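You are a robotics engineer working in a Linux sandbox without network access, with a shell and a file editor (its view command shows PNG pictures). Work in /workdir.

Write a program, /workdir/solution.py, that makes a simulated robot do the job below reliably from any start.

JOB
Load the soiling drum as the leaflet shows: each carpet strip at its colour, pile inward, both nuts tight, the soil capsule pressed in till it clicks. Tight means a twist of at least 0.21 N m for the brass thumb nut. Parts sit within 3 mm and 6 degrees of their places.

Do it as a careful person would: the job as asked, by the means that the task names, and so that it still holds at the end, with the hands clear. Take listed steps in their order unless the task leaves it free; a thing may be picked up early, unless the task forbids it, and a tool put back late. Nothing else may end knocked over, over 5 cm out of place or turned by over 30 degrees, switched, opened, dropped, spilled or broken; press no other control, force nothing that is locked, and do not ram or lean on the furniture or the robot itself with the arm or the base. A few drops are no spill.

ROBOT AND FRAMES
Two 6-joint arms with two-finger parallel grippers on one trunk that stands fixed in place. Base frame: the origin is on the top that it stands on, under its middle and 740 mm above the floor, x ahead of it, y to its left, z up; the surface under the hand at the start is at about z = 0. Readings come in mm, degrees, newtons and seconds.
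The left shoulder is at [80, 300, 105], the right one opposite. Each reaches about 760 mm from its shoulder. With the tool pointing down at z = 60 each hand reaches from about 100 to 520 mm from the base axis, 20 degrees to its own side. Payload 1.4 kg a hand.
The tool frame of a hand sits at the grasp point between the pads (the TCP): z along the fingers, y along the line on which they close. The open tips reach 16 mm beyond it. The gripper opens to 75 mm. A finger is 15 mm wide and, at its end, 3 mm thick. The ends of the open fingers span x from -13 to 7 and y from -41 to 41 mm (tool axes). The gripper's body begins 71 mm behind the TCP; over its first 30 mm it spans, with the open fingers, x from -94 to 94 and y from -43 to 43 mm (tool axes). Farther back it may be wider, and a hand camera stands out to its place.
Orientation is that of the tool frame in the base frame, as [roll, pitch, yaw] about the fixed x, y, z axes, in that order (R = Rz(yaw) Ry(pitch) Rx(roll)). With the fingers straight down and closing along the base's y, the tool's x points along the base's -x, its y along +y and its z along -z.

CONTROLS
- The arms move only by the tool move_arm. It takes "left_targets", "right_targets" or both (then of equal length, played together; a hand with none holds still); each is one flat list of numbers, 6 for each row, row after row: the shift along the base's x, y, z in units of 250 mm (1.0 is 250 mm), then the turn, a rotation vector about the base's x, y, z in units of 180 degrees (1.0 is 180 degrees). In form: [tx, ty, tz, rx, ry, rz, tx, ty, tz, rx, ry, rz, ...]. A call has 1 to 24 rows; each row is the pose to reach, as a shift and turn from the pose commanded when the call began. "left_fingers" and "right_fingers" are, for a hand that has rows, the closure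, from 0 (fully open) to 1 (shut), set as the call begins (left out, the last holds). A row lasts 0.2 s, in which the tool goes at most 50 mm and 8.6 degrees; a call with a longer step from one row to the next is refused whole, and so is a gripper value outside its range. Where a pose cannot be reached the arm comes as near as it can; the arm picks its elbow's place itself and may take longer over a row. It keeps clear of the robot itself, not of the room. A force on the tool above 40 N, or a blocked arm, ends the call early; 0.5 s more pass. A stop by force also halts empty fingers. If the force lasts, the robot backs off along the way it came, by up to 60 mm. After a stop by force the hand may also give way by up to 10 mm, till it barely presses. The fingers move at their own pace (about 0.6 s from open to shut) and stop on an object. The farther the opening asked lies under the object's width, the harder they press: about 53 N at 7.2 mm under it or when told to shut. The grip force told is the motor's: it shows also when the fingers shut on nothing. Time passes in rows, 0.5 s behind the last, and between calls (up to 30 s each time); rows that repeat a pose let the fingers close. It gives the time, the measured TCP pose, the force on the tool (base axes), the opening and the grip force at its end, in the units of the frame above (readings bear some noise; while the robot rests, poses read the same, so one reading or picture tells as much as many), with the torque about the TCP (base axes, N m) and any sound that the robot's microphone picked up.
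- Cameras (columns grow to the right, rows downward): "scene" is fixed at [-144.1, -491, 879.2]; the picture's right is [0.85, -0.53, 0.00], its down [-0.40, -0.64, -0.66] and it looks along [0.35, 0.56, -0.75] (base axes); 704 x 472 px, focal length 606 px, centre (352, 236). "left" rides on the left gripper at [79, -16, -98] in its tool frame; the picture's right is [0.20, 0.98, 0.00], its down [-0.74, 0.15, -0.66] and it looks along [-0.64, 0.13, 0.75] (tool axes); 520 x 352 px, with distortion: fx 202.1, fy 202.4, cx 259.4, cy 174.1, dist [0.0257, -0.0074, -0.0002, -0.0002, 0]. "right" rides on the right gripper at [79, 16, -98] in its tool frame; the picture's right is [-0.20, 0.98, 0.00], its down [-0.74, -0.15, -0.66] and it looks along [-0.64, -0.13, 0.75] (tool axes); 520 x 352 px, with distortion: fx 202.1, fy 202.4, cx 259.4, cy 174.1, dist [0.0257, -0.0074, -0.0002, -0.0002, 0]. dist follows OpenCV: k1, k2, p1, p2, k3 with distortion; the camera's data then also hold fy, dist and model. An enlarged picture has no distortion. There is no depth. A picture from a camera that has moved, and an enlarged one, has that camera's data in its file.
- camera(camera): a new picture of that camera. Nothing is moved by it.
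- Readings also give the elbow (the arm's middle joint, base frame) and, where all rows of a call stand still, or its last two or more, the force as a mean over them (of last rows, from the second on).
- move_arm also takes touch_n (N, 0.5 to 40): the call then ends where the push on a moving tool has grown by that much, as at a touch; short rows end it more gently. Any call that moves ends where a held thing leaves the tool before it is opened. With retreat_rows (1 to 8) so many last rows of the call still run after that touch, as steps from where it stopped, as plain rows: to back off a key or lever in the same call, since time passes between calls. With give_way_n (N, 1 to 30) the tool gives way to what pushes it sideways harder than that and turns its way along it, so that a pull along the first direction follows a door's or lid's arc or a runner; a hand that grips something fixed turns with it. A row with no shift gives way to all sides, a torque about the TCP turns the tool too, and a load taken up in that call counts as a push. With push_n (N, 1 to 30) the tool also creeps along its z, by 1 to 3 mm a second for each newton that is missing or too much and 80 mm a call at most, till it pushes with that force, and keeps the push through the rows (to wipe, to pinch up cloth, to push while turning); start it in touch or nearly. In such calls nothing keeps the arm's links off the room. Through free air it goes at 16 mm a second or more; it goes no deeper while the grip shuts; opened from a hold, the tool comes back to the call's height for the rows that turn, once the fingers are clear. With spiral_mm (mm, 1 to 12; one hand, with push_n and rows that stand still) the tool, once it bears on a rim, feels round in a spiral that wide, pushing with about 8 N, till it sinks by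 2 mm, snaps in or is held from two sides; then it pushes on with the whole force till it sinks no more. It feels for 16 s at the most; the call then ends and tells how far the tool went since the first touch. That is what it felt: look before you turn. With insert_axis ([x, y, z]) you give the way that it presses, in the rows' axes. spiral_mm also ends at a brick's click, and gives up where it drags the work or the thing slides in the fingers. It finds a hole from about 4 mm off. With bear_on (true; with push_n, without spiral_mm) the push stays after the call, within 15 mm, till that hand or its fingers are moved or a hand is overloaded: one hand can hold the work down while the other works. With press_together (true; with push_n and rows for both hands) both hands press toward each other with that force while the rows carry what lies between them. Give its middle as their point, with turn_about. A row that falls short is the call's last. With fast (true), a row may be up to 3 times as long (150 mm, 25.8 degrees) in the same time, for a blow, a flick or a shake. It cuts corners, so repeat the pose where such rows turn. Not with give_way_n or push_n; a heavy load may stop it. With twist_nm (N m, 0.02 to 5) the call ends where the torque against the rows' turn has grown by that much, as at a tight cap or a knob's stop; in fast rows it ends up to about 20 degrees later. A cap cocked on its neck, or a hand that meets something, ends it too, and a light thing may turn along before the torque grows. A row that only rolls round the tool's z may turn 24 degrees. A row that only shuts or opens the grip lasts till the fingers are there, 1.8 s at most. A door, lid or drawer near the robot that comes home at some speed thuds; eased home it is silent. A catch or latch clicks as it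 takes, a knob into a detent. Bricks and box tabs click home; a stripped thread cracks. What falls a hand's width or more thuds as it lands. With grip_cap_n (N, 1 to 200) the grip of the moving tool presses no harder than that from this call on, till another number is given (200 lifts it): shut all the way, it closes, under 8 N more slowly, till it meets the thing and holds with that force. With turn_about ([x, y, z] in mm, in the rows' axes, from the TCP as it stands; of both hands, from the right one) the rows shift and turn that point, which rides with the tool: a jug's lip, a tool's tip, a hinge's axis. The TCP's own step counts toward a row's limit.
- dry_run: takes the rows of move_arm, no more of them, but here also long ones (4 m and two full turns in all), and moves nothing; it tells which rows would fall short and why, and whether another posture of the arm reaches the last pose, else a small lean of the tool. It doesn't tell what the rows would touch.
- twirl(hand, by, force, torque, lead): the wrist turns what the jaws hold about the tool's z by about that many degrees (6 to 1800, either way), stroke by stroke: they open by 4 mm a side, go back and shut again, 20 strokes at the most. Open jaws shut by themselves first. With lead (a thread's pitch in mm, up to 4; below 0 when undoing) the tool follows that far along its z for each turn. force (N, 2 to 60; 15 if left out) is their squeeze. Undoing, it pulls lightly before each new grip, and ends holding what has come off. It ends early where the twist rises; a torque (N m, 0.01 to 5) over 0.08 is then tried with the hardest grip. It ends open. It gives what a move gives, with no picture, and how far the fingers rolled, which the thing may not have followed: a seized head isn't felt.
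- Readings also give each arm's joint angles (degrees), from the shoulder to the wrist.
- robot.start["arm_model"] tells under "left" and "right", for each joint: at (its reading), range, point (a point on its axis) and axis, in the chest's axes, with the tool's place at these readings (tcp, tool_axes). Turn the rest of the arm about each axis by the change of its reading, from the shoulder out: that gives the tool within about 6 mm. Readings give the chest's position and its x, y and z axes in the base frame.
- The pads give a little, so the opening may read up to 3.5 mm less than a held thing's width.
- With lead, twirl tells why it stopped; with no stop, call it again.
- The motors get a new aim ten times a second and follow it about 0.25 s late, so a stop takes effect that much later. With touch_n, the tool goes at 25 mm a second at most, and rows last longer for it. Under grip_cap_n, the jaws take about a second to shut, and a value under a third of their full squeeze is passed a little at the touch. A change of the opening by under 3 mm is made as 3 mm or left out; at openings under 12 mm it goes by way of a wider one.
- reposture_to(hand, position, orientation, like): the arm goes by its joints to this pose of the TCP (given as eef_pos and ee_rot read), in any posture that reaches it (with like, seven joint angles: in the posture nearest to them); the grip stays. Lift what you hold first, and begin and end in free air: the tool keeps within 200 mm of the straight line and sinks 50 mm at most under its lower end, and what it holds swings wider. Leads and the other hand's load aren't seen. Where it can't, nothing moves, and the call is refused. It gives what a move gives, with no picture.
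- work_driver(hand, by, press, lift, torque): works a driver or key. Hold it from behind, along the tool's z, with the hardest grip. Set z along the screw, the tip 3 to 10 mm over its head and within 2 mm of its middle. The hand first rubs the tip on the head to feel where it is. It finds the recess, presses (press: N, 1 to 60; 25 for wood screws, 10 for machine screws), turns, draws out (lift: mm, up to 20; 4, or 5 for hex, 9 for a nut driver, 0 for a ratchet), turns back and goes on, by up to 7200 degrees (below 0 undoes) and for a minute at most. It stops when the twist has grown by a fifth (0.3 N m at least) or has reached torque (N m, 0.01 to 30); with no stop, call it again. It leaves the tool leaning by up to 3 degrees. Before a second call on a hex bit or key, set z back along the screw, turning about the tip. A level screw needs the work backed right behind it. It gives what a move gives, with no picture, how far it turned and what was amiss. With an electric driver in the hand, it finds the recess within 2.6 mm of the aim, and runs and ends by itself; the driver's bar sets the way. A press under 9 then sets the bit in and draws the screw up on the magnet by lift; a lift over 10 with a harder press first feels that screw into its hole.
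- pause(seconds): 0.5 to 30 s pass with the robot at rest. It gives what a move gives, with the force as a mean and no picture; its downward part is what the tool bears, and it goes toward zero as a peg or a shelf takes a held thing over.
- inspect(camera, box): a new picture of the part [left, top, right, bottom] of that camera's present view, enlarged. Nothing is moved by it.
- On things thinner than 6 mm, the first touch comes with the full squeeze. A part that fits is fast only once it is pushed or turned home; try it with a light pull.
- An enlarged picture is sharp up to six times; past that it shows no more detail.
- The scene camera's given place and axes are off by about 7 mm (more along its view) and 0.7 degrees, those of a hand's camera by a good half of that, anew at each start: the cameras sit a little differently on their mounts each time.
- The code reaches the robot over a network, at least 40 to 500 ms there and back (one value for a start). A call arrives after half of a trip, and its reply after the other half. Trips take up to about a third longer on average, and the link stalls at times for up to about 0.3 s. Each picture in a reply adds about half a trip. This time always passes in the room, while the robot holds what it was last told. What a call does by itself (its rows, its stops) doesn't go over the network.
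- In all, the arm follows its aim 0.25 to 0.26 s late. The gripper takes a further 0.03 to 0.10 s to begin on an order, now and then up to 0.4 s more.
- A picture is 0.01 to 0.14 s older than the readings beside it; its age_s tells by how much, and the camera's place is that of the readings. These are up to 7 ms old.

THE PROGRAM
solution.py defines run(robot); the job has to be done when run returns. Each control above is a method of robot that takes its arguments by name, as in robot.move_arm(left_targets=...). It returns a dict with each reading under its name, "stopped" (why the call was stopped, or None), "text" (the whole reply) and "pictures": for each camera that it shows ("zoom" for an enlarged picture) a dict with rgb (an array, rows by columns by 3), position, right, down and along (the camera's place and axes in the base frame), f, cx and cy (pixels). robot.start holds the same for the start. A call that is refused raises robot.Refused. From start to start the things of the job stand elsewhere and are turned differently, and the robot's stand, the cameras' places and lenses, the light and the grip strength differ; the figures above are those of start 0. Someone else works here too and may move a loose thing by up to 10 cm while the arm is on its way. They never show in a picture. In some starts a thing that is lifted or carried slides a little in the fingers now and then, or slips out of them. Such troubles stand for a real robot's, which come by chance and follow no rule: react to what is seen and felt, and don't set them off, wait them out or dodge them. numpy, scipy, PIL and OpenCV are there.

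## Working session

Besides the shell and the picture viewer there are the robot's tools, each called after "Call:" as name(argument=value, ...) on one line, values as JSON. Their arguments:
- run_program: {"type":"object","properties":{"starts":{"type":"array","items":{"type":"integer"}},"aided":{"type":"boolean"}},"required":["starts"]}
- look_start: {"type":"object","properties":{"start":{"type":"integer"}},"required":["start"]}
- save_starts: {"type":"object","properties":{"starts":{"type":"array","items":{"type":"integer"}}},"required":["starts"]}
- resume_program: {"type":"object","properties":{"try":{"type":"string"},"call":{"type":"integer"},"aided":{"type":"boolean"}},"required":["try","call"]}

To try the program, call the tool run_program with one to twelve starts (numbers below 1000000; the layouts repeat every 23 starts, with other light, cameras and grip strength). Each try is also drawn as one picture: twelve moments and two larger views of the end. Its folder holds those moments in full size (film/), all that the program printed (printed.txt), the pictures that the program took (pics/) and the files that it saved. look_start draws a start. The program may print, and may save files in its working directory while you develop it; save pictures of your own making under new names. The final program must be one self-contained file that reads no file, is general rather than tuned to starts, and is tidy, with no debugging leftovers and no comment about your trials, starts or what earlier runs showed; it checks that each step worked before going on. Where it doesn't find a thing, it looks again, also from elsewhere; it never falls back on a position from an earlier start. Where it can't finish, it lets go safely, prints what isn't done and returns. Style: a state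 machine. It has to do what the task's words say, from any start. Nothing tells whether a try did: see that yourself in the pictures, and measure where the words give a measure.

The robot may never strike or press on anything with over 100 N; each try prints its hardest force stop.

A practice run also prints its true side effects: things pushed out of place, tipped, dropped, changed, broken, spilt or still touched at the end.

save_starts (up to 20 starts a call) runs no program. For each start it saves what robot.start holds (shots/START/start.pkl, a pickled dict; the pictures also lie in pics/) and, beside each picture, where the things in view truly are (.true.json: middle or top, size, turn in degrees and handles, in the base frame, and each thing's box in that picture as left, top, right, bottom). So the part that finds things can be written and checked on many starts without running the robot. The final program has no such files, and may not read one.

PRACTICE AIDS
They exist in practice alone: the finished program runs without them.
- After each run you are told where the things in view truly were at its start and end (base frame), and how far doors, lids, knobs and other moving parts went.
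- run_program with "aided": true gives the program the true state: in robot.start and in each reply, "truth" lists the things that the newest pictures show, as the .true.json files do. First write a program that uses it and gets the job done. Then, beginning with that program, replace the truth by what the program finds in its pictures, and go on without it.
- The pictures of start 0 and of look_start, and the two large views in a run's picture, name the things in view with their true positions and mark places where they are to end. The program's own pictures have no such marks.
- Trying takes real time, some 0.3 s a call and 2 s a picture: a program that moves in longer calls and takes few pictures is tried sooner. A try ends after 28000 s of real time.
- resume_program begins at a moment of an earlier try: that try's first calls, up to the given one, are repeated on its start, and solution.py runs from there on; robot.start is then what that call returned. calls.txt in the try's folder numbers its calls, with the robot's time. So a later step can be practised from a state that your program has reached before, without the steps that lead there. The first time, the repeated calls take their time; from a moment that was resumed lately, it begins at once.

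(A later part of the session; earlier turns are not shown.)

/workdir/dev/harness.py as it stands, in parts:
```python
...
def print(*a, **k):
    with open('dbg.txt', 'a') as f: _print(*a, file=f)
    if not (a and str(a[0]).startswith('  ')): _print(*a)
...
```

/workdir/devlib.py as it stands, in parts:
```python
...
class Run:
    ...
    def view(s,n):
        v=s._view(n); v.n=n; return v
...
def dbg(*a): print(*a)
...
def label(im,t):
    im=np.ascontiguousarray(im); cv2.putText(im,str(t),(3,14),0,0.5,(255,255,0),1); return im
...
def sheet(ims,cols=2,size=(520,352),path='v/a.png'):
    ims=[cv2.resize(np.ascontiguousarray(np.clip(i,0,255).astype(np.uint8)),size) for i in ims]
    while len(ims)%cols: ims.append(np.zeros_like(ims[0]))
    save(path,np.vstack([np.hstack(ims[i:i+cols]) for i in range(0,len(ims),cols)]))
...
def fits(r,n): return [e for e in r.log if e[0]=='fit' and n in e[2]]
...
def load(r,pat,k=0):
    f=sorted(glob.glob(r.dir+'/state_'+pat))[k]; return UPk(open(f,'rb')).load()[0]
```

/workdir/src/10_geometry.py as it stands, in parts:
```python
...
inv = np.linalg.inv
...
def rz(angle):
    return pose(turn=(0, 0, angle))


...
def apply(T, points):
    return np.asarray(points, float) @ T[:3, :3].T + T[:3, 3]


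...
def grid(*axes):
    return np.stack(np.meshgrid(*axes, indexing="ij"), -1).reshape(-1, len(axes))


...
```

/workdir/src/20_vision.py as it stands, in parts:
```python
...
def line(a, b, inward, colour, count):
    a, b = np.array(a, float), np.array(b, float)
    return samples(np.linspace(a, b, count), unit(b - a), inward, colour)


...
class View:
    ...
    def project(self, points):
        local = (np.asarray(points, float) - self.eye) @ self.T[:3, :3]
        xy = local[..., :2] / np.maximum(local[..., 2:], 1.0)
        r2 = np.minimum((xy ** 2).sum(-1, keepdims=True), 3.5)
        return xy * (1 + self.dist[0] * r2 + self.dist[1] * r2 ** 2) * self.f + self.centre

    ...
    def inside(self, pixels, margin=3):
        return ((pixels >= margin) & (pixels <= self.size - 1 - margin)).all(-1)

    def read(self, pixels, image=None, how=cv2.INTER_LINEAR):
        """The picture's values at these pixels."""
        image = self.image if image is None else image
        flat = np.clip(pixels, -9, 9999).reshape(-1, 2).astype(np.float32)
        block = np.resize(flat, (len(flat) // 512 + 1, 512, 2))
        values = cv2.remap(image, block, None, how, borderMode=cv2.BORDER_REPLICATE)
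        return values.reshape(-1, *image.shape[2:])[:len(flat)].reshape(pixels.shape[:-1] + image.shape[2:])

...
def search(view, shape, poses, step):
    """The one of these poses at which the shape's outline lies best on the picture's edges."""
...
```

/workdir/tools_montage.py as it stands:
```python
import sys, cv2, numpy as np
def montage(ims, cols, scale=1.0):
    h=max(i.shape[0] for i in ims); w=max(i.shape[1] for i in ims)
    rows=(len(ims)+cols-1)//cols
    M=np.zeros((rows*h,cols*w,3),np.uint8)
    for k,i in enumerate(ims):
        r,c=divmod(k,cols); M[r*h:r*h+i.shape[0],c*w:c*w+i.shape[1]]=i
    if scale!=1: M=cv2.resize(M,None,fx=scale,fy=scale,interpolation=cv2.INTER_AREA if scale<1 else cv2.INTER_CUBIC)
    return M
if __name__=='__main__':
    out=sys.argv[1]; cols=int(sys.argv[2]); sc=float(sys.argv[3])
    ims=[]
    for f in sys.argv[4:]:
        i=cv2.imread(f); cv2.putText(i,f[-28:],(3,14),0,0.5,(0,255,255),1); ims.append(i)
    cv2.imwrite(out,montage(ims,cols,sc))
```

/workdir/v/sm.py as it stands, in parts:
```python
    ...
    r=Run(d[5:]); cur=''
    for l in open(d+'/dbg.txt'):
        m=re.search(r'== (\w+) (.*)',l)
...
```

Call:
run_program(starts=[156,157,158,159,160,162,164,165,166,167,168,169])

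```text
start 156: the program ran to its end; ended at 975 s after 674 calls; force stops 0; side effects: none; picture: runs/038_start156/film.png
truly, at the start (base frame, mm): cream carpet strip middle [312.0, 285.0, 48.0], turned -90.0 degrees; red carpet strip middle [312.0, 375.0, 48.0], turned -90.0 degrees; cream carpet strip middle [358.0, 285.0, 48.0], turned -90.0 degrees; red carpet strip middle [358.0, 375.0, 48.0], turned -90.0 degrees; cream carpet strip middle [404.0, 285.0, 48.0], turned -90.0 degrees; red carpet strip middle [404.0, 375.0, 48.0], turned -90.0 degrees; studded tumbler middle [112.0, -163.0, 19.0], turned -83.0 degrees; orange seal ring middle [380.0, 523.0, 8.0], turned -96.0 degrees; clear drum lid middle [374.0, -133.0, 17.0], turned -89.0 degrees; brass thumb nut middle [93.0, 34.0, 10.0], turned -75.0 degrees; brass thumb nut middle [203.0, -28.0, 10.0], turned -123.0 degrees; soil capsule middle [240.0, 440.0, 34.0], turned -90.0 degrees; notebook middle [575.0, -370.0, 7.0], turned -86.0 degrees; soiling drum middle [295.0, 110.0, 61.0], turned -90.0 degrees; leaflet middle [588.0, 110.0, 133.0], turned -90.0 degrees
truly, at the end (base frame, mm): cream carpet strip middle [269.0, 66.0, 49.0], turned 150.0 degrees; red carpet strip middle [244.0, 110.0, 49.0], turned 90.0 degrees; cream carpet strip middle [269.0, 154.0, 49.0], turned 30.0 degrees; red carpet strip middle [320.0, 65.0, 49.0], turned -150.0 degrees; cream carpet strip middle [346.0, 110.0, 49.0], turned -90.0 degrees; red carpet strip middle [321.0, 155.0, 49.0], turned -30.0 degrees; studded tumbler middle [295.0, 109.0, 25.0], turned 31.0 degrees; orange seal ring middle [296.0, 110.0, 86.0], turned -166.0 degrees; clear drum lid middle [295.0, 110.0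, 111.0], turned -89.0 degrees; brass thumb nut middle [295.0, 197.0, 112.0], turned -145.0 degrees; brass thumb nut middle [295.0, 23.0, 112.0], turned -100.0 degrees; soil capsule middle [295.0, 110.0, 118.0], turned -170.0 degrees; soiling drum middle [295.0, 110.0, 61.0], turned -90.0 degrees; notebook middle [575.0, -370.0, 7.0], turned -86.0 degrees; leaflet middle [588.0, 110.0, 133.0], turned -90.0 degrees
red strip 3, place: it sticks in its slot

start 157: the program ran to its end; ended at 915 s after 620 calls; force stops 0; side effects: none; picture: runs/038_start157/film.png
truly, at the start (base frame, mm): cream carpet strip middle [312.0, 285.0, 48.0], turned -90.0 degrees; red carpet strip middle [312.0, 375.0, 48.0], turned -90.0 degrees; cream carpet strip middle [358.0, 285.0, 48.0], turned -90.0 degrees; red carpet strip middle [358.0, 375.0, 48.0], turned -90.0 degrees; cream carpet strip middle [404.0, 285.0, 48.0], turned -90.0 degrees; red carpet strip middle [404.0, 375.0, 48.0], turned -90.0 degrees; studded tumbler middle [149.0, -141.0, 19.0], turned -74.0 degrees; orange seal ring middle [470.0, 517.0, 8.0], turned -85.0 degrees; clear drum lid middle [370.0, -158.0, 17.0], turned -93.0 degrees; brass thumb nut middle [226.0, -93.0, 10.0], turned -76.0 degrees; brass thumb nut middle [183.0, -34.0, 10.0], turned -110.0 degrees; soil capsule middle [240.0, 440.0, 34.0], turned -90.0 degrees; notebook middle [575.0, -370.0, 7.0], turned -86.0 degrees; soiling drum middle [295.0, 110.0, 61.0], turned -90.0 degrees; leaflet middle [588.0, 83.0, 133.0], turned -90.0 degrees
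truly, at the end (base frame, mm): cream carpet strip middle [269.0, 66.0, 49.0], turned 150.0 degrees; red carpet strip middle [244.0, 110.0, 49.0], turned 90.0 degrees; cream carpet strip middle [269.0, 155.0, 49.0], turned 30.0 degrees; red carpet strip middle [320.0, 66.0, 49.0], turned -150.0 degrees; cream carpet strip middle [346.0, 110.0, 49.0], turned -90.0 degrees; red carpet strip middle [321.0, 154.0, 49.0], turned -30.0 degrees; studded tumbler middle [294.0, 108.0, 25.0], turned 29.0 degrees; orange seal ring middle [295.0, 111.0, 86.0], turned -132.0 degrees; clear drum lid middle [295.0, 109.0, 111.0], turned -90.0 degrees; brass thumb nut middle [295.0, 23.0, 112.0], turned -50.0 degrees; brass thumb nut middle [295.0, 197.0, 112.0], turned -129.0 degrees; soil capsule middle [295.0, 109.0, 118.0], turned -166.0 degrees; soiling drum middle [295.0, 110.0, 61.0], turned -90.0 degrees; notebook middle [575.0, -370.0, 7.0], turned -86.0 degrees

start 158: the program ran to its end; ended at 967 s after 624 calls; force stops 0; side effects: none; picture: runs/038_start158/film.png
truly, at the start (base frame, mm): cream carpet strip middle [312.0, 285.0, 48.0], turned -90.0 degrees; red carpet strip middle [312.0, 375.0, 48.0], turned -90.0 degrees; cream carpet strip middle [358.0, 285.0, 48.0], turned -90.0 degrees; red carpet strip middle [358.0, 375.0, 48.0], turned -90.0 degrees; cream carpet strip middle [404.0, 285.0, 48.0], turned -90.0 degrees; red carpet strip middle [404.0, 375.0, 48.0], turned -90.0 degrees; studded tumbler middle [125.0, -185.0, 19.0], turned -99.0 degrees; orange seal ring middle [315.0, 567.0, 8.0], turned -92.0 degrees; clear drum lid middle [365.0, -140.0, 17.0], turned -90.0 degrees; brass thumb nut middle [200.0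, -58.0, 10.0], turned -106.0 degrees; brass thumb nut middle [147.0, -90.0, 10.0], turned -51.0 degrees; soil capsule middle [240.0, 440.0, 34.0], turned -90.0 degrees; leaflet middle [563.0, 201.0, 133.0], turned -90.0 degrees; notebook middle [575.0, -370.0, 7.0], turned -86.0 degrees; soiling drum middle [295.0, 110.0, 61.0], turned -90.0 degrees
truly, at the end (base frame, mm): cream carpet strip middle [269.0, 66.0, 49.0], turned 150.0 degrees; red carpet strip middle [244.0, 109.0, 49.0], turned 90.0 degrees; cream carpet strip middle [270.0, 155.0, 49.0], turned 30.0 degrees; red carpet strip middle [320.0, 66.0, 49.0], turned -150.0 degrees; cream carpet strip middle [346.0, 110.0, 49.0], turned -90.0 degrees; red carpet strip middle [321.0, 154.0, 49.0], turned -30.0 degrees; studded tumbler middle [294.0, 110.0, 25.0], turned -90.0 degrees; orange seal ring middle [296.0, 109.0, 86.0], turned -175.0 degrees; clear drum lid middle [296.0, 109.0, 111.0], turned -90.0 degrees; brass thumb nut middle [295.0, 23.0, 112.0], turned -74.0 degrees; brass thumb nut middle [295.0, 197.0, 112.0], turned -77.0 degrees; soil capsule middle [296.0, 109.0, 118.0], turned -168.0 degrees; soiling drum middle [295.0, 110.0, 61.0], turned -90.0 degrees; leaflet middle [563.0, 201.0, 133.0], turned -90.0 degrees; notebook middle [575.0, -370.0, 7.0], turned -86.0 degrees

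start 159: the program ran to its end; ended at 987 s after 628 calls; force stops 0; side effects: none; picture: runs/038_start159/film.png
truly, at the start (base frame, mm): cream carpet strip middle [312.0, 285.0, 48.0], turned -90.0 degrees; red carpet strip middle [312.0, 375.0, 48.0], turned -90.0 degrees; cream carpet strip middle [358.0, 285.0, 48.0], turned -90.0 degrees; red carpet strip middle [358.0, 375.0, 48.0], turned -90.0 degrees; cream carpet strip middle [404.0, 285.0, 48.0], turned -90.0 degrees; red carpet strip middle [404.0, 375.0, 48.0], turned -90.0 degrees; studded tumbler middle [137.0, -224.0, 19.0], turned -91.0 degrees; orange seal ring middle [389.0, 564.0, 8.0], turned -94.0 degrees; clear drum lid middle [365.0, -140.0, 17.0], turned -90.0 degrees; brass thumb nut middle [156.0, -25.0, 10.0], turned -57.0 degrees; brass thumb nut middle [108.0, -109.0, 10.0], turned -98.0 degrees; soil capsule middle [240.0, 440.0, 34.0], turned -90.0 degrees; notebook middle [575.0, -370.0, 7.0], turned -86.0 degrees; soiling drum middle [295.0, 110.0, 61.0], turned -90.0 degrees; leaflet middle [584.0, 117.0, 133.0], turned -88.0 degrees
truly, at the end (base frame, mm): cream carpet strip middle [269.0, 66.0, 49.0], turned 150.0 degrees; red carpet strip middle [244.0, 110.0, 49.0], turned 90.0 degrees; cream carpet strip middle [270.0, 155.0, 49.0], turned 30.0 degrees; red carpet strip middle [320.0, 65.0, 49.0], turned -150.0 degrees; cream carpet strip middle [346.0, 111.0, 49.0], turned -90.0 degrees; red carpet strip middle [321.0, 154.0, 49.0], turned -30.0 degrees; studded tumbler middle [294.0, 111.0, 25.0], turned -90.0 degrees; orange seal ring middle [296.0, 111.0, 86.0], turned -168.0 degrees; clear drum lid middle [295.0, 109.0, 111.0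], turned -90.0 degrees; brass thumb nut middle [295.0, 23.0, 112.0], turned -19.0 degrees; brass thumb nut middle [295.0, 197.0, 112.0], turned -111.0 degrees; soil capsule middle [295.0, 109.0, 118.0], turned -169.0 degrees; soiling drum middle [295.0, 110.0, 61.0], turned -90.0 degrees; notebook middle [575.0, -370.0, 7.0], turned -86.0 degrees; leaflet middle [584.0, 117.0, 133.0], turned -88.0 degrees

start 160: the program ran to its end; ended at 1015 s after 662 calls; force stops 0; side effects: none; picture: runs/038_start160/film.png
truly, at the start (base frame, mm): cream carpet strip middle [312.0, 285.0, 48.0], turned -90.0 degrees; red carpet strip middle [312.0, 375.0, 48.0], turned -90.0 degrees; cream carpet strip middle [358.0, 285.0, 48.0], turned -90.0 degrees; red carpet strip middle [358.0, 375.0, 48.0], turned -90.0 degrees; cream carpet strip middle [404.0, 285.0, 48.0], turned -90.0 degrees; red carpet strip middle [404.0, 375.0, 48.0], turned -90.0 degrees; studded tumbler middle [208.0, -227.0, 19.0], turned -63.0 degrees; orange seal ring middle [440.0, 520.0, 8.0], turned -81.0 degrees; clear drum lid middle [365.0, -140.0, 17.0], turned -90.0 degrees; brass thumb nut middle [126.0, 26.0, 10.0], turned -94.0 degrees; brass thumb nut middle [139.0, -116.0, 10.0], turned -106.0 degrees; soil capsule middle [240.0, 440.0, 34.0], turned -90.0 degrees; notebook middle [575.0, -370.0, 7.0], turned -86.0 degrees; soiling drum middle [295.0, 110.0, 61.0], turned -90.0 degrees; leaflet middle [579.0, 113.0, 133.0], turned -90.0 degrees
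truly, at the end (base frame, mm): cream carpet strip middle [269.0, 66.0, 49.0], turned 150.0 degrees; red carpet strip middle [244.0, 110.0, 49.0], turned 90.0 degrees; cream carpet strip middle [270.0, 155.0, 49.0], turned 30.0 degrees; red carpet strip middle [321.0, 66.0, 49.0], turned -150.0 degrees; cream carpet strip middle [346.0, 110.0, 49.0], turned -90.0 degrees; red carpet strip middle [321.0, 154.0, 49.0], turned -30.0 degrees; studded tumbler middle [294.0, 110.0, 25.0], turned -88.0 degrees; orange seal ring middle [295.0, 110.0, 86.0], turned -153.0 degrees; clear drum lid middle [295.0, 109.0, 111.0], turned -90.0 degrees; brass thumb nut middle [295.0, 197.0, 112.0], turned -119.0 degrees; brass thumb nut middle [295.0, 23.0, 112.0], turned -109.0 degrees; soil capsule middle [295.0, 109.0, 118.0], turned -167.0 degrees; soiling drum middle [295.0, 110.0, 61.0], turned -90.0 degrees; notebook middle [575.0, -370.0, 7.0], turned -86.0 degrees; leaflet middle [579.0, 113.0, 133.0], turned -90.0 degrees
seal ring, pick: it is no longer where it was
thumb nut 2, place: it is not seen in the hand
thumb nut 2, check: it is not in its place

start 162: the program ran to its end; ended at 1175 s after 615 calls; force stops 0; side effects: none; picture: runs/038_start162/film.png
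truly, at the start (base frame, mm): cream carpet strip middle [312.0, 285.0, 48.0], turned -90.0 degrees; red carpet strip middle [312.0, 375.0, 48.0], turned -90.0 degrees; cream carpet strip middle [358.0, 285.0, 48.0], turned -90.0 degrees; red carpet strip middle [358.0, 375.0, 48.0], turned -90.0 degrees; cream carpet strip middle [404.0, 285.0, 48.0], turned -90.0 degrees; red carpet strip middle [404.0, 375.0, 48.0], turned -90.0 degrees; studded tumbler middle [125.0, -109.0, 19.0], turned -118.0 degrees; orange seal ring middle [383.0, 538.0, 8.0], turned -92.0 degrees; clear drum lid middle [374.0, -139.0, 17.0], turned -91.0 degrees; brass thumb nut middle [138.0, 39.0, 10.0], turned -102.0 degrees; brass thumb nut middle [239.0, -129.0, 10.0], turned -107.0 degrees; soil capsule middle [240.0, 440.0, 34.0], turned -90.0 degrees; notebook middle [575.0, -370.0, 7.0], turned -86.0 degrees; soiling drum middle [295.0, 110.0, 61.0], turned -90.0 degrees; leaflet middle [588.0, 110.0, 133.0], turned -90.0 degrees
truly, at the end (base frame, mm): cream carpet strip middle [269.0, 66.0, 49.0], turned 150.0 degrees; red carpet strip middle [244.0, 110.0, 49.0], turned 90.0 degrees; cream carpet strip middle [270.0, 154.0, 49.0], turned 30.0 degrees; red carpet strip middle [320.0, 65.0, 49.0], turned -150.0 degrees; cream carpet strip middle [346.0, 110.0, 49.0], turned -90.0 degrees; red carpet strip middle [321.0, 154.0, 49.0], turned -30.0 degrees; studded tumbler middle [294.0, 110.0, 25.0], turned -90.0 degrees; orange seal ring middle [296.0, 110.0, 86.0], turned -165.0 degrees; clear drum lid middle [295.0, 109.0, 111.0], turned -90.0 degrees; brass thumb nut middle [295.0, 197.0, 112.0], turned -119.0 degrees; brass thumb nut middle [295.0, 23.0, 112.0],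 turned -81.0 degrees; soil capsule middle [295.0, 109.0, 119.0], turned -169.0 degrees; soiling drum middle [295.0, 110.0, 61.0], turned -90.0 degrees; notebook middle [575.0, -370.0, 7.0], turned -86.0 degrees; leaflet middle [588.0, 110.0, 133.0], turned -90.0 degrees

start 164: the program ran to its end; ended at 235 s after 157 calls; force stops 0; side effects: none; picture: runs/038_start164/film.png
truly, at the start (base frame, mm): cream carpet strip middle [312.0, 285.0, 48.0], turned -90.0 degrees; red carpet strip middle [312.0, 375.0, 48.0], turned -90.0 degrees; cream carpet strip middle [358.0, 285.0, 48.0], turned -90.0 degrees; red carpet strip middle [358.0, 375.0, 48.0], turned -90.0 degrees; cream carpet strip middle [404.0, 285.0, 48.0], turned -90.0 degrees; red carpet strip middle [404.0, 375.0, 48.0], turned -90.0 degrees; studded tumbler middle [190.0, -215.0, 19.0], turned -87.0 degrees; orange seal ring middle [408.0, 562.0, 8.0], turned -112.0 degrees; clear drum lid middle [369.0, -165.0, 17.0], turned -92.0 degrees; brass thumb nut middle [117.0, -29.0, 10.0], turned -75.0 degrees; brass thumb nut middle [168.0, -89.0, 10.0], turned -63.0 degrees; leaflet middle [558.0, 179.0, 133.0], turned -83.0 degrees; notebook middle [575.0, -370.0, 7.0], turned -86.0 degrees; soiling drum middle [295.0, 110.0, 61.0], turned -90.0 degrees
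truly, at the end (base frame, mm): cream carpet strip middle [352.0, 287.0, 33.0], turned -90.0 degrees; red carpet strip middle [312.0, 375.0, 48.0], turned -90.0 degrees; cream carpet strip middle [270.0, 154.0, 49.0], turned 30.0 degrees; red carpet strip middle [358.0, 375.0, 48.0], turned -90.0 degrees; cream carpet strip middle [346.0, 111.0, 49.0], turned -90.0 degrees; red carpet strip middle [404.0, 375.0, 48.0], turned -90.0 degrees; orange seal ring middle [408.0, 562.0, 8.0], turned -112.0 degrees; clear drum lid middle [369.0, -165.0, 17.0], turned -92.0 degrees; brass thumb nut middle [117.0, -29.0, 10.0], turned -75.0 degrees; brass thumb nut middle [168.0, -89.0, 10.0], turned -63.0 degrees; soil capsule middle [240.0, 440.0, 34.0], turned -90.0 degrees; soiling drum middle [295.0, 110.0, 61.0], turned -90.0 degrees; leaflet middle [558.0, 179.0, 133.0], turned -83.0 degrees; notebook middle [575.0, -370.0, 7.0], turned -86.0 degrees
cream strip 3, place: the drum is not seen clearly
cream strip 3, place: the drum is not seen clearly
cream strip 3, place: the drum is not seen clearly
cream strip 3, place: the drum is not seen clearly
cream strip 3, place: the drum is not seen clearly
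cream strip 3, place: the drum is not seen clearly
cream strip 3, place: the drum is not seen clearly
Not done: cream strip 3, red strip 1, red strip 2, red strip 3, tumbler, seal ring, lid, thumb nut 1, thumb nut 2, soil capsule

start 165: the program ran to its end; ended at 402 s after 300 calls; force stops 0; side effects: none; picture: runs/038_start165/film.png
truly, at the start (base frame, mm): cream carpet strip middle [312.0, 285.0, 48.0], turned -90.0 degrees; red carpet strip middle [312.0, 375.0, 48.0], turned -90.0 degrees; cream carpet strip middle [358.0, 285.0, 48.0], turned -90.0 degrees; red carpet strip middle [358.0, 375.0, 48.0], turned -90.0 degrees; cream carpet strip middle [404.0, 285.0, 48.0], turned -90.0 degrees; red carpet strip middle [404.0, 375.0, 48.0], turned -90.0 degrees; studded tumbler middle [141.0, -91.0, 19.0], turned -87.0 degrees; orange seal ring middle [399.0, 551.0, 8.0], turned -97.0 degrees; clear drum lid middle [369.0, -157.0, 17.0], turned -88.0 degrees; brass thumb nut middle [209.0, -22.0, 10.0], turned -74.0 degrees; brass thumb nut middle [204.0, -114.0, 10.0], turned -95.0 degrees; soil capsule middle [240.0, 440.0, 34.0], turned -90.0 degrees; notebook middle [575.0, -370.0, 7.0], turned -86.0 degrees; soiling drum middle [295.0, 110.0, 61.0], turned -90.0 degrees; leaflet middle [588.0, 110.0, 133.0], turned -90.0 degrees
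truly, at the end (base frame, mm): cream carpet strip middle [269.0, 66.0, 49.0], turned 150.0 degrees; red carpet strip middle [244.0, 111.0, 49.0], turned 91.0 degrees; cream carpet strip middle [269.0, 154.0, 49.0], turned 30.0 degrees; red carpet strip middle [320.0, 66.0, 49.0], turned -150.0 degrees; cream carpet strip middle [346.0, 111.0, 49.0], turned -90.0 degrees; red carpet strip middle [321.0, 154.0, 49.0], turned -30.0 degrees; studded tumbler middle [297.0, 106.0, 25.0], turned 30.0 degrees; orange seal ring middle [399.0, 551.0, 8.0], turned -97.0 degrees; clear drum lid middle [369.0, -157.0, 17.0], turned -88.0 degrees; brass thumb nut middle [209.0, -22.0, 10.0], turned -74.0 degrees; brass thumb nut middle [204.0, -114.0, 10.0], turned -95.0 degrees; soil capsule middle [240.0, 440.0, 34.0], turned -90.0 degrees; soiling drum middle [295.0, 110.0, 61.0], turned -90.0 degrees; notebook middle [575.0, -370.0, 7.0], turned -86.0 degrees; leaflet middle [588.0, 110.0, 133.0], turned -90.0 degrees
cream strip 2, check: it is not in its place
tumbler, check: it lies off the drum's middle
tumbler, check: it lies off the drum's middle
tumbler, check: it lies off the drum's middle
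tumbler, check: it lies off the drum's middle
tumbler, check: it lies off the drum's middle
tumbler, check: it lies off the drum's middle
tumbler, check: it lies off the drum's middle
Not done: tumbler, seal ring, lid, thumb nut 1, thumb nut 2, soil capsule

start 166: the program ran to its end; ended at 1015 s after 666 calls; force stops 0; side effects: none; picture: runs/038_start166/film.png
truly, at the start (base frame, mm): cream carpet strip middle [312.0, 285.0, 48.0], turned -90.0 degrees; red carpet strip middle [312.0, 375.0, 48.0], turned -90.0 degrees; cream carpet strip middle [358.0, 285.0, 48.0], turned -90.0 degrees; red carpet strip middle [358.0, 375.0, 48.0], turned -90.0 degrees; cream carpet strip middle [404.0, 285.0, 48.0], turned -90.0 degrees; red carpet strip middle [404.0, 375.0, 48.0], turned -90.0 degrees; studded tumbler middle [167.0, -215.0, 19.0], turned -61.0 degrees; orange seal ring middle [316.0, 555.0, 8.0], turned -93.0 degrees; clear drum lid middle [365.0, -140.0, 17.0], turned -90.0 degrees; brass thumb nut middle [94.0, 19.0, 10.0], turned -66.0 degrees; brass thumb nut middle [234.0, -78.0, 10.0], turned -106.0 degrees; soil capsule middle [240.0, 440.0, 34.0], turned -90.0 degrees; notebook middle [575.0, -370.0, 7.0], turned -86.0 degrees; soiling drum middle [295.0, 110.0, 61.0], turned -90.0 degrees; leaflet middle [586.0, 57.0, 133.0], turned -90.0 degrees
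truly, at the end (base frame, mm): cream carpet strip middle [269.0, 66.0, 49.0], turned 150.0 degrees; red carpet strip middle [244.0, 110.0, 49.0], turned 90.0 degrees; cream carpet strip middle [270.0, 155.0, 49.0], turned 30.0 degrees; red carpet strip middle [321.0, 66.0, 49.0], turned -150.0 degrees; cream carpet strip middle [346.0, 111.0, 49.0], turned -90.0 degrees; red carpet strip middle [320.0, 155.0, 49.0], turned -30.0 degrees; studded tumbler middle [295.0, 108.0, 25.0], turned 30.0 degrees; orange seal ring middle [296.0, 110.0, 86.0], turned -174.0 degrees; clear drum lid middle [295.0, 109.0, 111.0], turned -90.0 degrees; brass thumb nut middle [295.0, 197.0, 112.0], turned -5.0 degrees; brass thumb nut middle [295.0, 23.0, 112.0], turned -81.0 degrees; soil capsule middle [295.0, 109.0, 118.0], turned -169.0 degrees; soiling drum middle [295.0, 110.0, 61.0], turned -90.0 degrees; notebook middle [575.0, -370.0, 7.0], turned -86.0 degrees
thumb nut 2, pick: it is no longer where it was

start 167: the program ran to its end; ended at 1032 s after 642 calls; force stops 0; side effects: none; picture: runs/038_start167/film.png
truly, at the start (base frame, mm): cream carpet strip middle [312.0, 285.0, 48.0], turned -90.0 degrees; red carpet strip middle [312.0, 375.0, 48.0], turned -90.0 degrees; cream carpet strip middle [358.0, 285.0, 48.0], turned -90.0 degrees; red carpet strip middle [358.0, 375.0, 48.0], turned -90.0 degrees; cream carpet strip middle [404.0, 285.0, 48.0], turned -90.0 degrees; red carpet strip middle [404.0, 375.0, 48.0], turned -90.0 degrees; studded tumbler middle [136.0, -100.0, 19.0], turned -82.0 degrees; orange seal ring middle [489.0, 519.0, 8.0], turned -70.0 degrees; clear drum lid middle [375.0, -132.0, 17.0], turned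 -88.0 degrees; brass thumb nut middle [104.0, 48.0, 10.0], turned -102.0 degrees; brass thumb nut middle [230.0, -39.0, 10.0], turned -104.0 degrees; soil capsule middle [240.0, 440.0, 34.0], turned -90.0 degrees; notebook middle [575.0, -370.0, 7.0], turned -86.0 degrees; soiling drum middle [295.0, 110.0, 61.0], turned -90.0 degrees; leaflet middle [588.0, 110.0, 133.0], turned -90.0 degrees
truly, at the end (base frame, mm): cream carpet strip middle [269.0, 66.0, 49.0], turned 150.0 degrees; red carpet strip middle [244.0, 110.0, 49.0], turned 90.0 degrees; cream carpet strip middle [269.0, 154.0, 49.0], turned 30.0 degrees; red carpet strip middle [320.0, 65.0, 49.0], turned -150.0 degrees; cream carpet strip middle [346.0, 109.0, 49.0], turned -90.0 degrees; red carpet strip middle [320.0, 155.0, 49.0], turned -30.0 degrees; studded tumbler middle [295.0, 109.0, 25.0], turned 30.0 degrees; orange seal ring middle [293.0, 110.0, 86.0], turned -131.0 degrees; clear drum lid middle [294.0, 111.0, 111.0], turned -90.0 degrees; brass thumb nut middle [295.0, 197.0, 112.0], turned -157.0 degrees; brass thumb nut middle [295.0, 23.0, 112.0], turned -65.0 degrees; soil capsule middle [294.0, 110.0, 119.0], turned -168.0 degrees; soiling drum middle [295.0, 110.0, 61.0], turned -90.0 degrees; notebook middle [575.0, -370.0, 7.0], turned -86.0 degrees
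lid, pick: it is no longer where it was

start 168: the program ran to its end; ended at 1002 s after 600 calls; force stops 0; side effects: none; picture: runs/038_start168/film.png
truly, at the start (base frame, mm): cream carpet strip middle [312.0, 285.0, 48.0], turned -90.0 degrees; red carpet strip middle [312.0, 375.0, 48.0], turned -90.0 degrees; cream carpet strip middle [358.0, 285.0, 48.0], turned -90.0 degrees; red carpet strip middle [358.0, 375.0, 48.0], turned -90.0 degrees; cream carpet strip middle [404.0, 285.0, 48.0], turned -90.0 degrees; red carpet strip middle [404.0, 375.0, 48.0], turned -90.0 degrees; studded tumbler middle [208.0, -232.0, 19.0], turned -100.0 degrees; orange seal ring middle [371.0, 531.0, 8.0], turned -96.0 degrees; clear drum lid middle [366.0, -153.0, 17.0], turned -89.0 degrees; brass thumb nut middle [156.0, -22.0, 10.0], turned -83.0 degrees; brass thumb nut middle [114.0, -83.0, 10.0], turned -89.0 degrees; leaflet middle [554.0, 201.0, 133.0], turned -83.0 degrees; notebook middle [575.0, -370.0, 7.0], turned -86.0 degrees; soiling drum middle [295.0, 110.0, 61.0], turned -90.0 degrees
truly, at the end (base frame, mm): cream carpet strip middle [269.0, 66.0, 49.0], turned 150.0 degrees; red carpet strip middle [244.0, 111.0, 49.0], turned 90.0 degrees; cream carpet strip middle [269.0, 154.0, 49.0], turned 30.0 degrees; red carpet strip middle [320.0, 65.0, 49.0], turned -150.0 degrees; cream carpet strip middle [346.0, 110.0, 49.0], turned -90.0 degrees; red carpet strip middle [320.0, 155.0, 49.0], turned -30.0 degrees; studded tumbler middle [294.0, 111.0, 25.0], turned -92.0 degrees; orange seal ring middle [295.0, 110.0, 86.0], turned -138.0 degrees; clear drum lid middle [295.0, 109.0, 111.0], turned -90.0 degrees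; brass thumb nut middle [295.0, 23.0, 112.0], turned -50.0 degrees; brass thumb nut middle [295.0, 197.0, 112.0], turned -105.0 degrees; soil capsule middle [296.0, 109.0, 118.0], turned -165.0 degrees; soiling drum middle [295.0, 110.0, 61.0], turned -90.0 degrees; leaflet middle [554.0, 201.0, 133.0], turned -83.0 degrees; notebook middle [575.0, -370.0, 7.0], turned -86.0 degrees

start 169: the program ran to its end; ended at 1051 s after 642 calls; force stops 0; side effects: none; picture: runs/038_start169/film.png
truly, at the start (base frame, mm): cream carpet strip middle [312.0, 285.0, 48.0], turned -90.0 degrees; red carpet strip middle [312.0, 375.0, 48.0], turned -90.0 degrees; cream carpet strip middle [358.0, 285.0, 48.0], turned -90.0 degrees; red carpet strip middle [358.0, 375.0, 48.0], turned -90.0 degrees; cream carpet strip middle [404.0, 285.0, 48.0], turned -90.0 degrees; red carpet strip middle [404.0, 375.0, 48.0], turned -90.0 degrees; studded tumbler middle [129.0, -173.0, 19.0], turned -121.0 degrees; orange seal ring middle [281.0, 562.0, 8.0], turned -90.0 degrees; clear drum lid middle [371.0, -161.0, 17.0], turned -93.0 degrees; brass thumb nut middle [203.0, -82.0, 10.0], turned -66.0 degrees; brass thumb nut middle [114.0, -51.0, 10.0], turned -65.0 degrees; soil capsule middle [240.0, 440.0, 34.0], turned -90.0 degrees; notebook middle [575.0, -370.0, 7.0], turned -86.0 degrees; soiling drum middle [295.0, 110.0, 61.0], turned -90.0 degrees; leaflet middle [588.0, 110.0, 133.0], turned -90.0 degrees
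truly, at the end (base frame, mm): cream carpet strip middle [269.0, 66.0, 49.0], turned 150.0 degrees; red carpet strip middle [244.0, 110.0, 49.0], turned 90.0 degrees; cream carpet strip middle [269.0, 154.0, 49.0], turned 30.0 degrees; red carpet strip middle [320.0, 66.0, 49.0], turned -150.0 degrees; cream carpet strip middle [346.0, 110.0, 49.0], turned -90.0 degrees; red carpet strip middle [320.0, 155.0, 49.0], turned -30.0 degrees; studded tumbler middle [294.0, 110.0, 25.0], turned -89.0 degrees; orange seal ring middle [294.0, 110.0, 86.0], turned 171.0 degrees; clear drum lid middle [294.0, 109.0, 111.0], turned -90.0 degrees; brass thumb nut middle [295.0, 23.0, 112.0], turned -32.0 degrees; brass thumb nut middle [295.0, 197.0, 112.0], turned -73.0 degrees; soil capsule middle [295.0, 109.0, 118.0], turned -167.0 degrees; soiling drum middle [295.0, 110.0, 61.0], turned -90.0 degrees; notebook middle [575.0, -370.0, 7.0], turned -86.0 degrees; leaflet middle [588.0, 110.0, 133.0], turned -90.0 degrees
seal ring, pick: it is no longer where it was
```

```bash
cd /workdir; ls runs/038_start164/pics | grep png | tail -45 | tr '\n' ' '; tail -60 runs/038_start164/calls.txt | tr '\n' ';'
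```

```text
000_scene.png 009_zoom.png 011_zoom.png 018_zoom.png 020_zoom.png 025_left.png 027_left.png 028_zoom.png 031_zoom.png 034_zoom.png 035_zoom.png 037_zoom.png 040_zoom.png 044_right.png 045_zoom.png 047_zoom.png 050_zoom.png 052_zoom.png 056_left.png 058_left.png 062_zoom.png 076_zoom.png 077_zoom.png 089_zoom.png 090_zoom.png 095_zoom.png 107_zoom.png 108_zoom.png 118_zoom.png 119_zoom.png 123_zoom.png 135_zoom.png 136_zoom.png 141_zoom.png 142_zoom.png 148_zoom.png 149_zoom.png 155_zoom.png 156_zoom.png 161_zoom.png 162_zoom.png 168_zoom.png 169_zoom.png 174_zoom.png 175_zoom.png 98 152.2 s move_arm;99 154.1 s move_arm;100 155.7 s move_arm;101 155.8 s inspect;102 159.3 s move_arm;103 160.5 s move_arm;104 162.2 s move_arm;105 163.2 s move_arm;106 165.0 s move_arm;107 166.2 s move_arm;108 167.6 s move_arm;109 172.5 s move_arm;110 173.9 s move_arm;111 174.1 s inspect;112 174.2 s inspect;113 176.9 s pause;114 178.1 s move_arm;115 179.3 s move_arm;116 180.8 s move_arm;117 180.9 s inspect;118 181.1 s inspect;119 183.8 s pause;120 185.0 s move_arm;121 186.2 s move_arm;122 187.6 s move_arm;123 187.7 s inspect;124 187.9 s inspect;125 190.4 s pause;126 191.7 s move_arm;127 192.9 s move_arm;128 194.4 s move_arm;129 194.5 s inspect;130 194.6 s inspect;131 197.3 s pause;132 198.6 s move_arm;133 199.8 s move_arm;134 201.2 s move_arm;135 201.3 s inspect;136 201.5 s inspect;137 203.9 s pause;138 205.1 s move_arm;139 206.3 s move_arm;140 207.8 s move_arm;141 207.9 s inspect;142 208.0 s inspect;143 210.5 s pause;144 211.7 s move_arm;145 213.0 s move_arm;146 214.4 s move_arm;147 214.5 s inspect;148 214.7 s inspect;149 217.5 s move_arm;150 221.8 s move_arm;151 223.8 s move_arm;152 226.1 s move_arm;153 227.4 s move_arm;154 229.2 s move_arm;155 230.6 s move_arm;156 231.7 s move_arm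;157 234.7 s move_arm;
```

View /workdir/runs/038_start164/film.png

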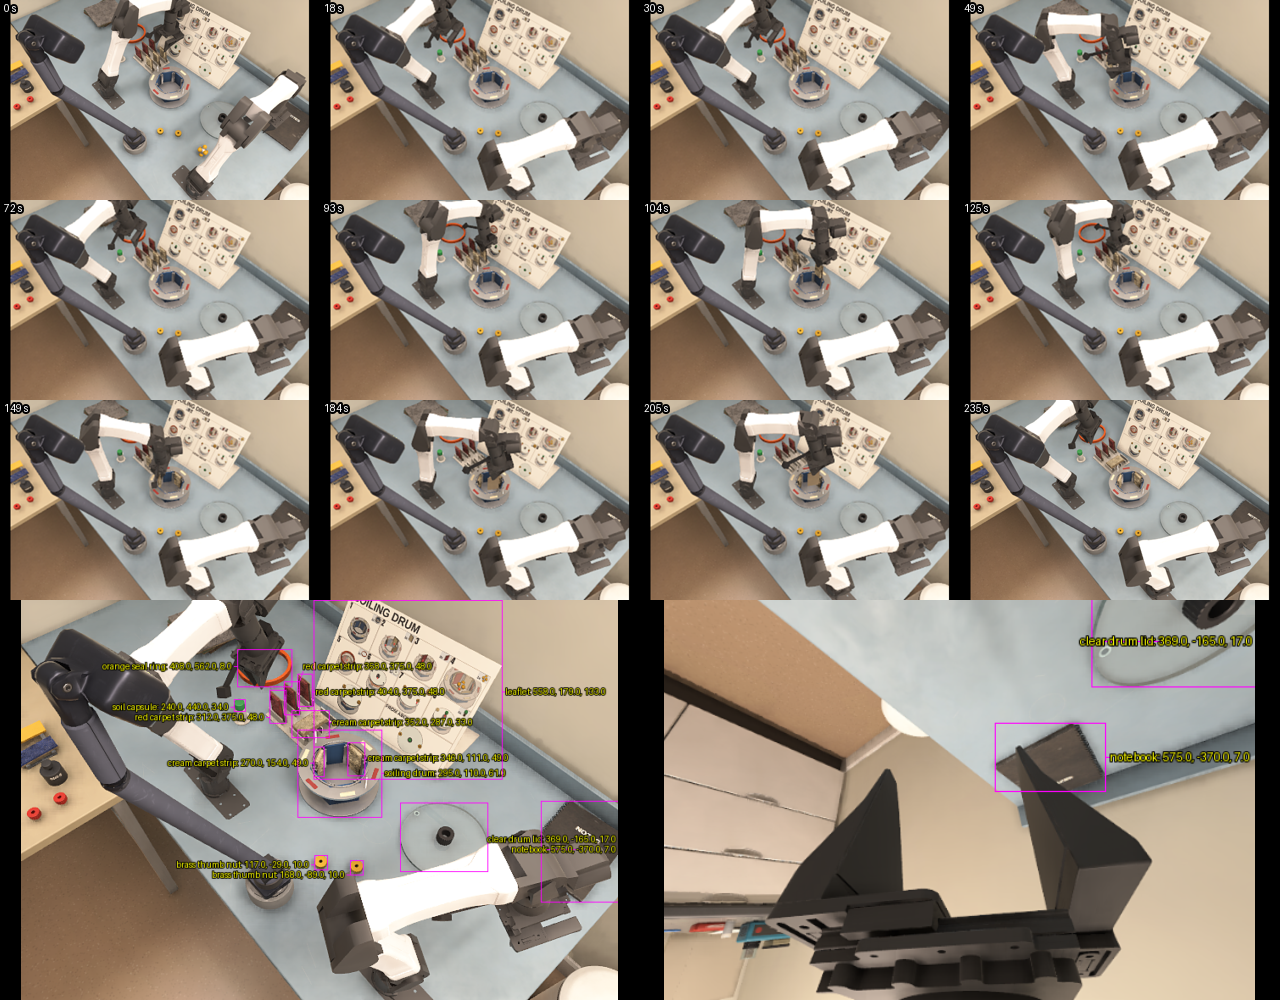

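```bash
cd /workdir && rm -f v/a.png && python3 -c "
from devlib import *
d='runs/038_start164/pics/'
sheet([label(cv2.imread(d+n+'_zoom.png')[...,::-1],n) for n in ('028','076','107','135','136','174')],3)"
```

```text
(no output)
```

View /workdir/v/a.png

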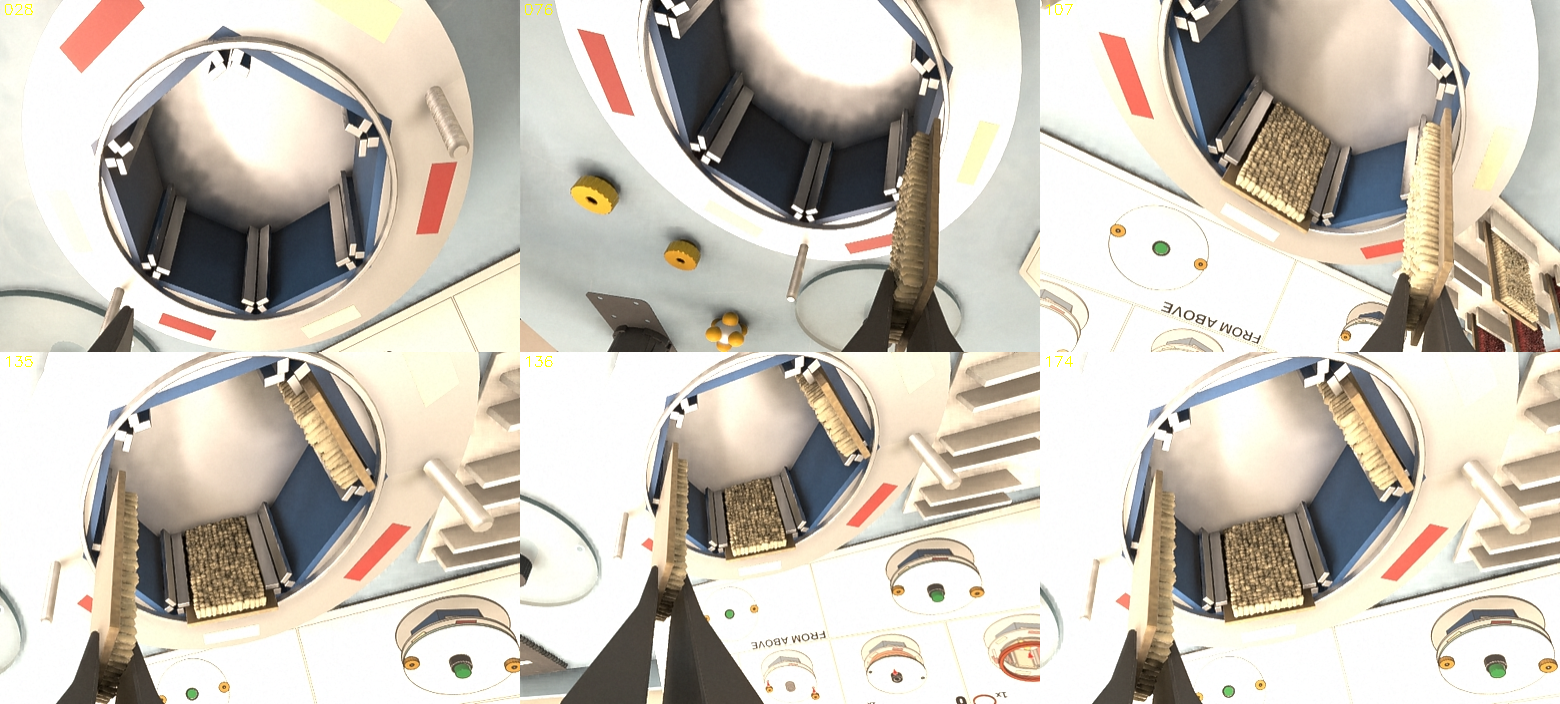

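```bash
cd /workdir && python3 - <<'E'
import glob,os
d='runs/038_start165/'
calls=[l.split() for l in open(d+'calls.txt')]
pics=sorted(f for f in os.listdir(d+'pics') if f.endswith('png') and not f.startswith('000'))
cs=[c for c in calls if c[-1] in('inspect','camera')]
print(len(cs),len(pics))
print(' '.join('%s@%s:%s'%(c[0],c[1],p[:-4]) for c,p in zip(cs,pics)))
E
```

```text
74 74
7@11.7:008_zoom 9@13.8:011_zoom 14@22.9:017_zoom 16@24.8:019_zoom 19@30.5:023_left 21@33.7:026_left 22@35.1:027_zoom 24@38.2:029_zoom 26@42.0:032_zoom 28@44.5:034_zoom 30@47.7:037_zoom 33@54.1:041_right 34@56.4:042_zoom 36@58.9:044_zoom 38@62.7:047_zoom 40@65.1:049_zoom 43@72.3:053_left 46@78.1:057_zoom 55@92.5:069_zoom 56@92.8:070_zoom 66@106.1:082_zoom 67@106.2:083_zoom 71@112.5:088_zoom 83@132.0:103_zoom 84@132.2:104_zoom 94@145.7:116_zoom 95@145.8:117_zoom 99@150.7:121_zoom 111@170.5:135_zoom 112@170.6:136_zoom 122@184.0:148_zoom 123@184.1:149_zoom 127@188.8:153_zoom 138@207.4:166_zoom 139@207.7:167_zoom 149@221.0:178_zoom 150@221.1:179_zoom 154@226.7:183_zoom 164@242.9:195_zoom 165@243.3:196_zoom 175@256.6:207_zoom 176@256.6:208_zoom 180@261.7:212_zoom 192@279.4:225_zoom 193@279.6:226_zoom 203@292.8:237_zoom 204@292.9:238_zoom 208@298.3:242_zoom 221@320.1:257_zoom 222@320.4:258_zoom 232@333.4:268_zoom 233@333.5:269_zoom 237@338.8:274_left 238@338.9:275_zoom 243@346.9:280_zoom 245@348.2:282_zoom 255@363.1:293_zoom 256@363.3:294_zoom 260@369.0:298_left 262@370.1:300_left 267@375.9:306_zoom 268@376.0:307_zoom 273@381.1:312_zoom 274@381.2:313_zoom 278@384.6:317_zoom 279@384.7:318_zoom 283@388.2:322_zoom 284@388.3:323_zoom 288@391.8:327_zoom 289@391.9:328_zoom 293@395.4:333_zoom 294@395.5:334_zoom 298@398.9:338_zoom 299@399.0:339_zoom
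```

```bash
cd /workdir && rm -f v/a.png && python3 -c "
from devlib import *
d='runs/038_start165/pics/'
sheet([label(cv2.imread(glob.glob(d+n+'_*.png')[0])[...,::-1],n) for n in ('104','116','117','121','293','294','298','300','307')],3)"; sed -n 84,128p runs/038_start165/calls.txt | tr '\n' ';' | sed 's/move_arm//g'
```

```text
84 132.2 s inspect;85 133.6 s ;86 134.6 s ;87 135.5 s ;88 136.5 s ;89 138.3 s ;90 140.1 s ;91 142.5 s ;92 144.3 s ;93 145.7 s ;94 145.7 s inspect;95 145.8 s inspect;96 146.8 s ;97 148.9 s ;98 150.6 s ;99 150.7 s inspect;100 154.1 s ;101 155.3 s ;102 156.3 s ;103 157.8 s ;104 158.8 s ;105 159.8 s ;106 161.6 s ;107 163.0 s ;108 164.4 s ;109 169.0 s ;110 170.4 s ;111 170.5 s inspect;112 170.6 s inspect;113 172.0 s ;114 173.0 s ;115 174.0 s ;116 174.9 s ;117 176.7 s ;118 178.5 s ;119 180.7 s ;120 182.5 s ;121 183.9 s ;122 184.0 s inspect;123 184.1 s inspect;124 185.1 s ;125 187.0 s ;126 188.8 s ;127 188.8 s inspect;128 192.3 s ;
```

View /workdir/v/a.png

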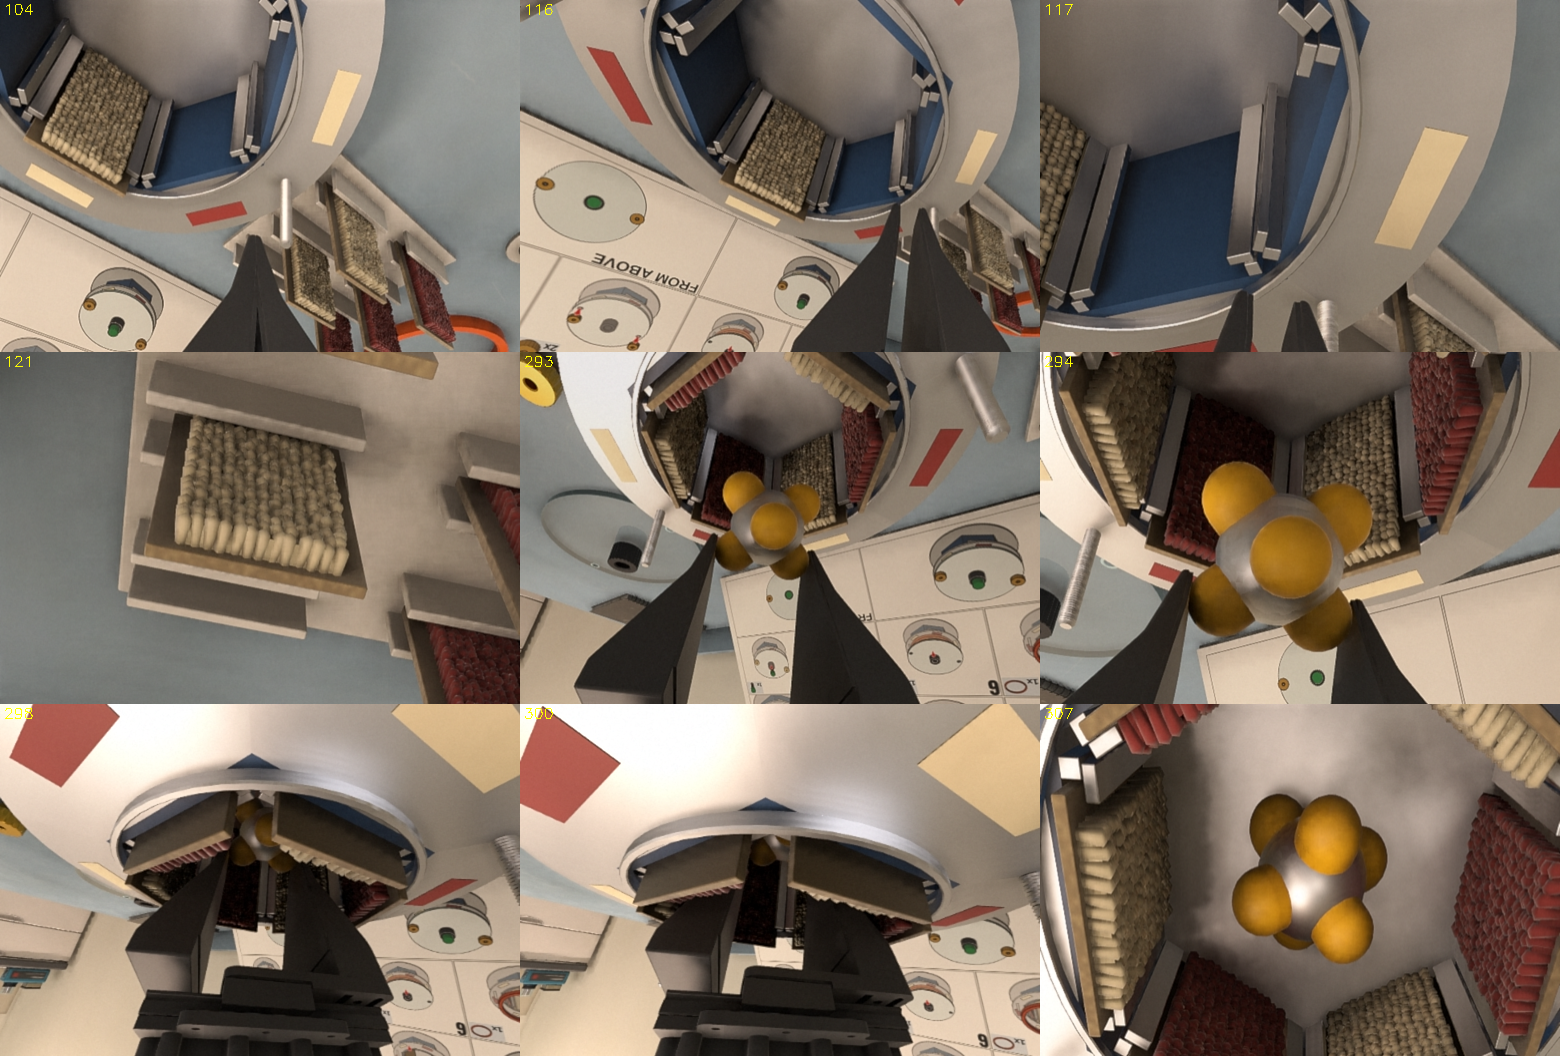

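```bash
cd /workdir && cat > v/collar.py <<'E'
from devlib import *
import re
vs=[]
for name in ('037_start146','037_start150','037_start155'):
    r=Run(name); job=load(r,'*_find.pkl'); drum=job.bench.drum
    for l in open(r.dir+'/dbg.txt'):
        if '== find' in l: break
        m=re.search(r'\[(\d+) \d+s\] drum left',l)
        if m:
            n=int(m[1]); v=r.view(n); f=[e for e in fits(r,n) if e[2]==[n]][-1]
            v.T=inv(drum)@f[3]@inv(f[4])@v.T; vs.append(v)
print(len(vs))
pickle.dump([(v.__dict__) for v in vs],open('v/cv.pkl','wb'))
ims=[]
xy=grid(np.arange(20,85,.1),np.arange(-45,45,.1))
for z in (76,77,78,81.5):
    acc=0;w=0
    for v in vs:
      for a in range(0,360,60):
        px=v.project(apply(rz(a),np.c_[xy,np.full(len(xy),z)])); ins=v.inside(px)
        acc=acc+v.read(px)*ins[:,None]; w=w+ins[:,None]
    im=(acc/np.maximum(w,1)).reshape(650,900,3)*1.3
    im=np.ascontiguousarray(np.clip(im,0,255).astype(np.uint8))
    for k in range(0,650,50): cv2.line(im,(440,k),(460,k),(255,0,0),1); cv2.putText(im,str(20+k//10),(462,k+4),0,.4,(255,0,0))
    for k in range(0,900,50): cv2.line(im,(k,0),(k,10),(255,0,0),1); cv2.putText(im,str(-45+k//10),(k,24),0,.4,(255,0,0))
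    ims.append(label(im,z))
sheet(ims,2,(900,650))
E
rm -f v/a.png; python3 -c "exec(open('v/collar.py').read())"
```

```text
15
```

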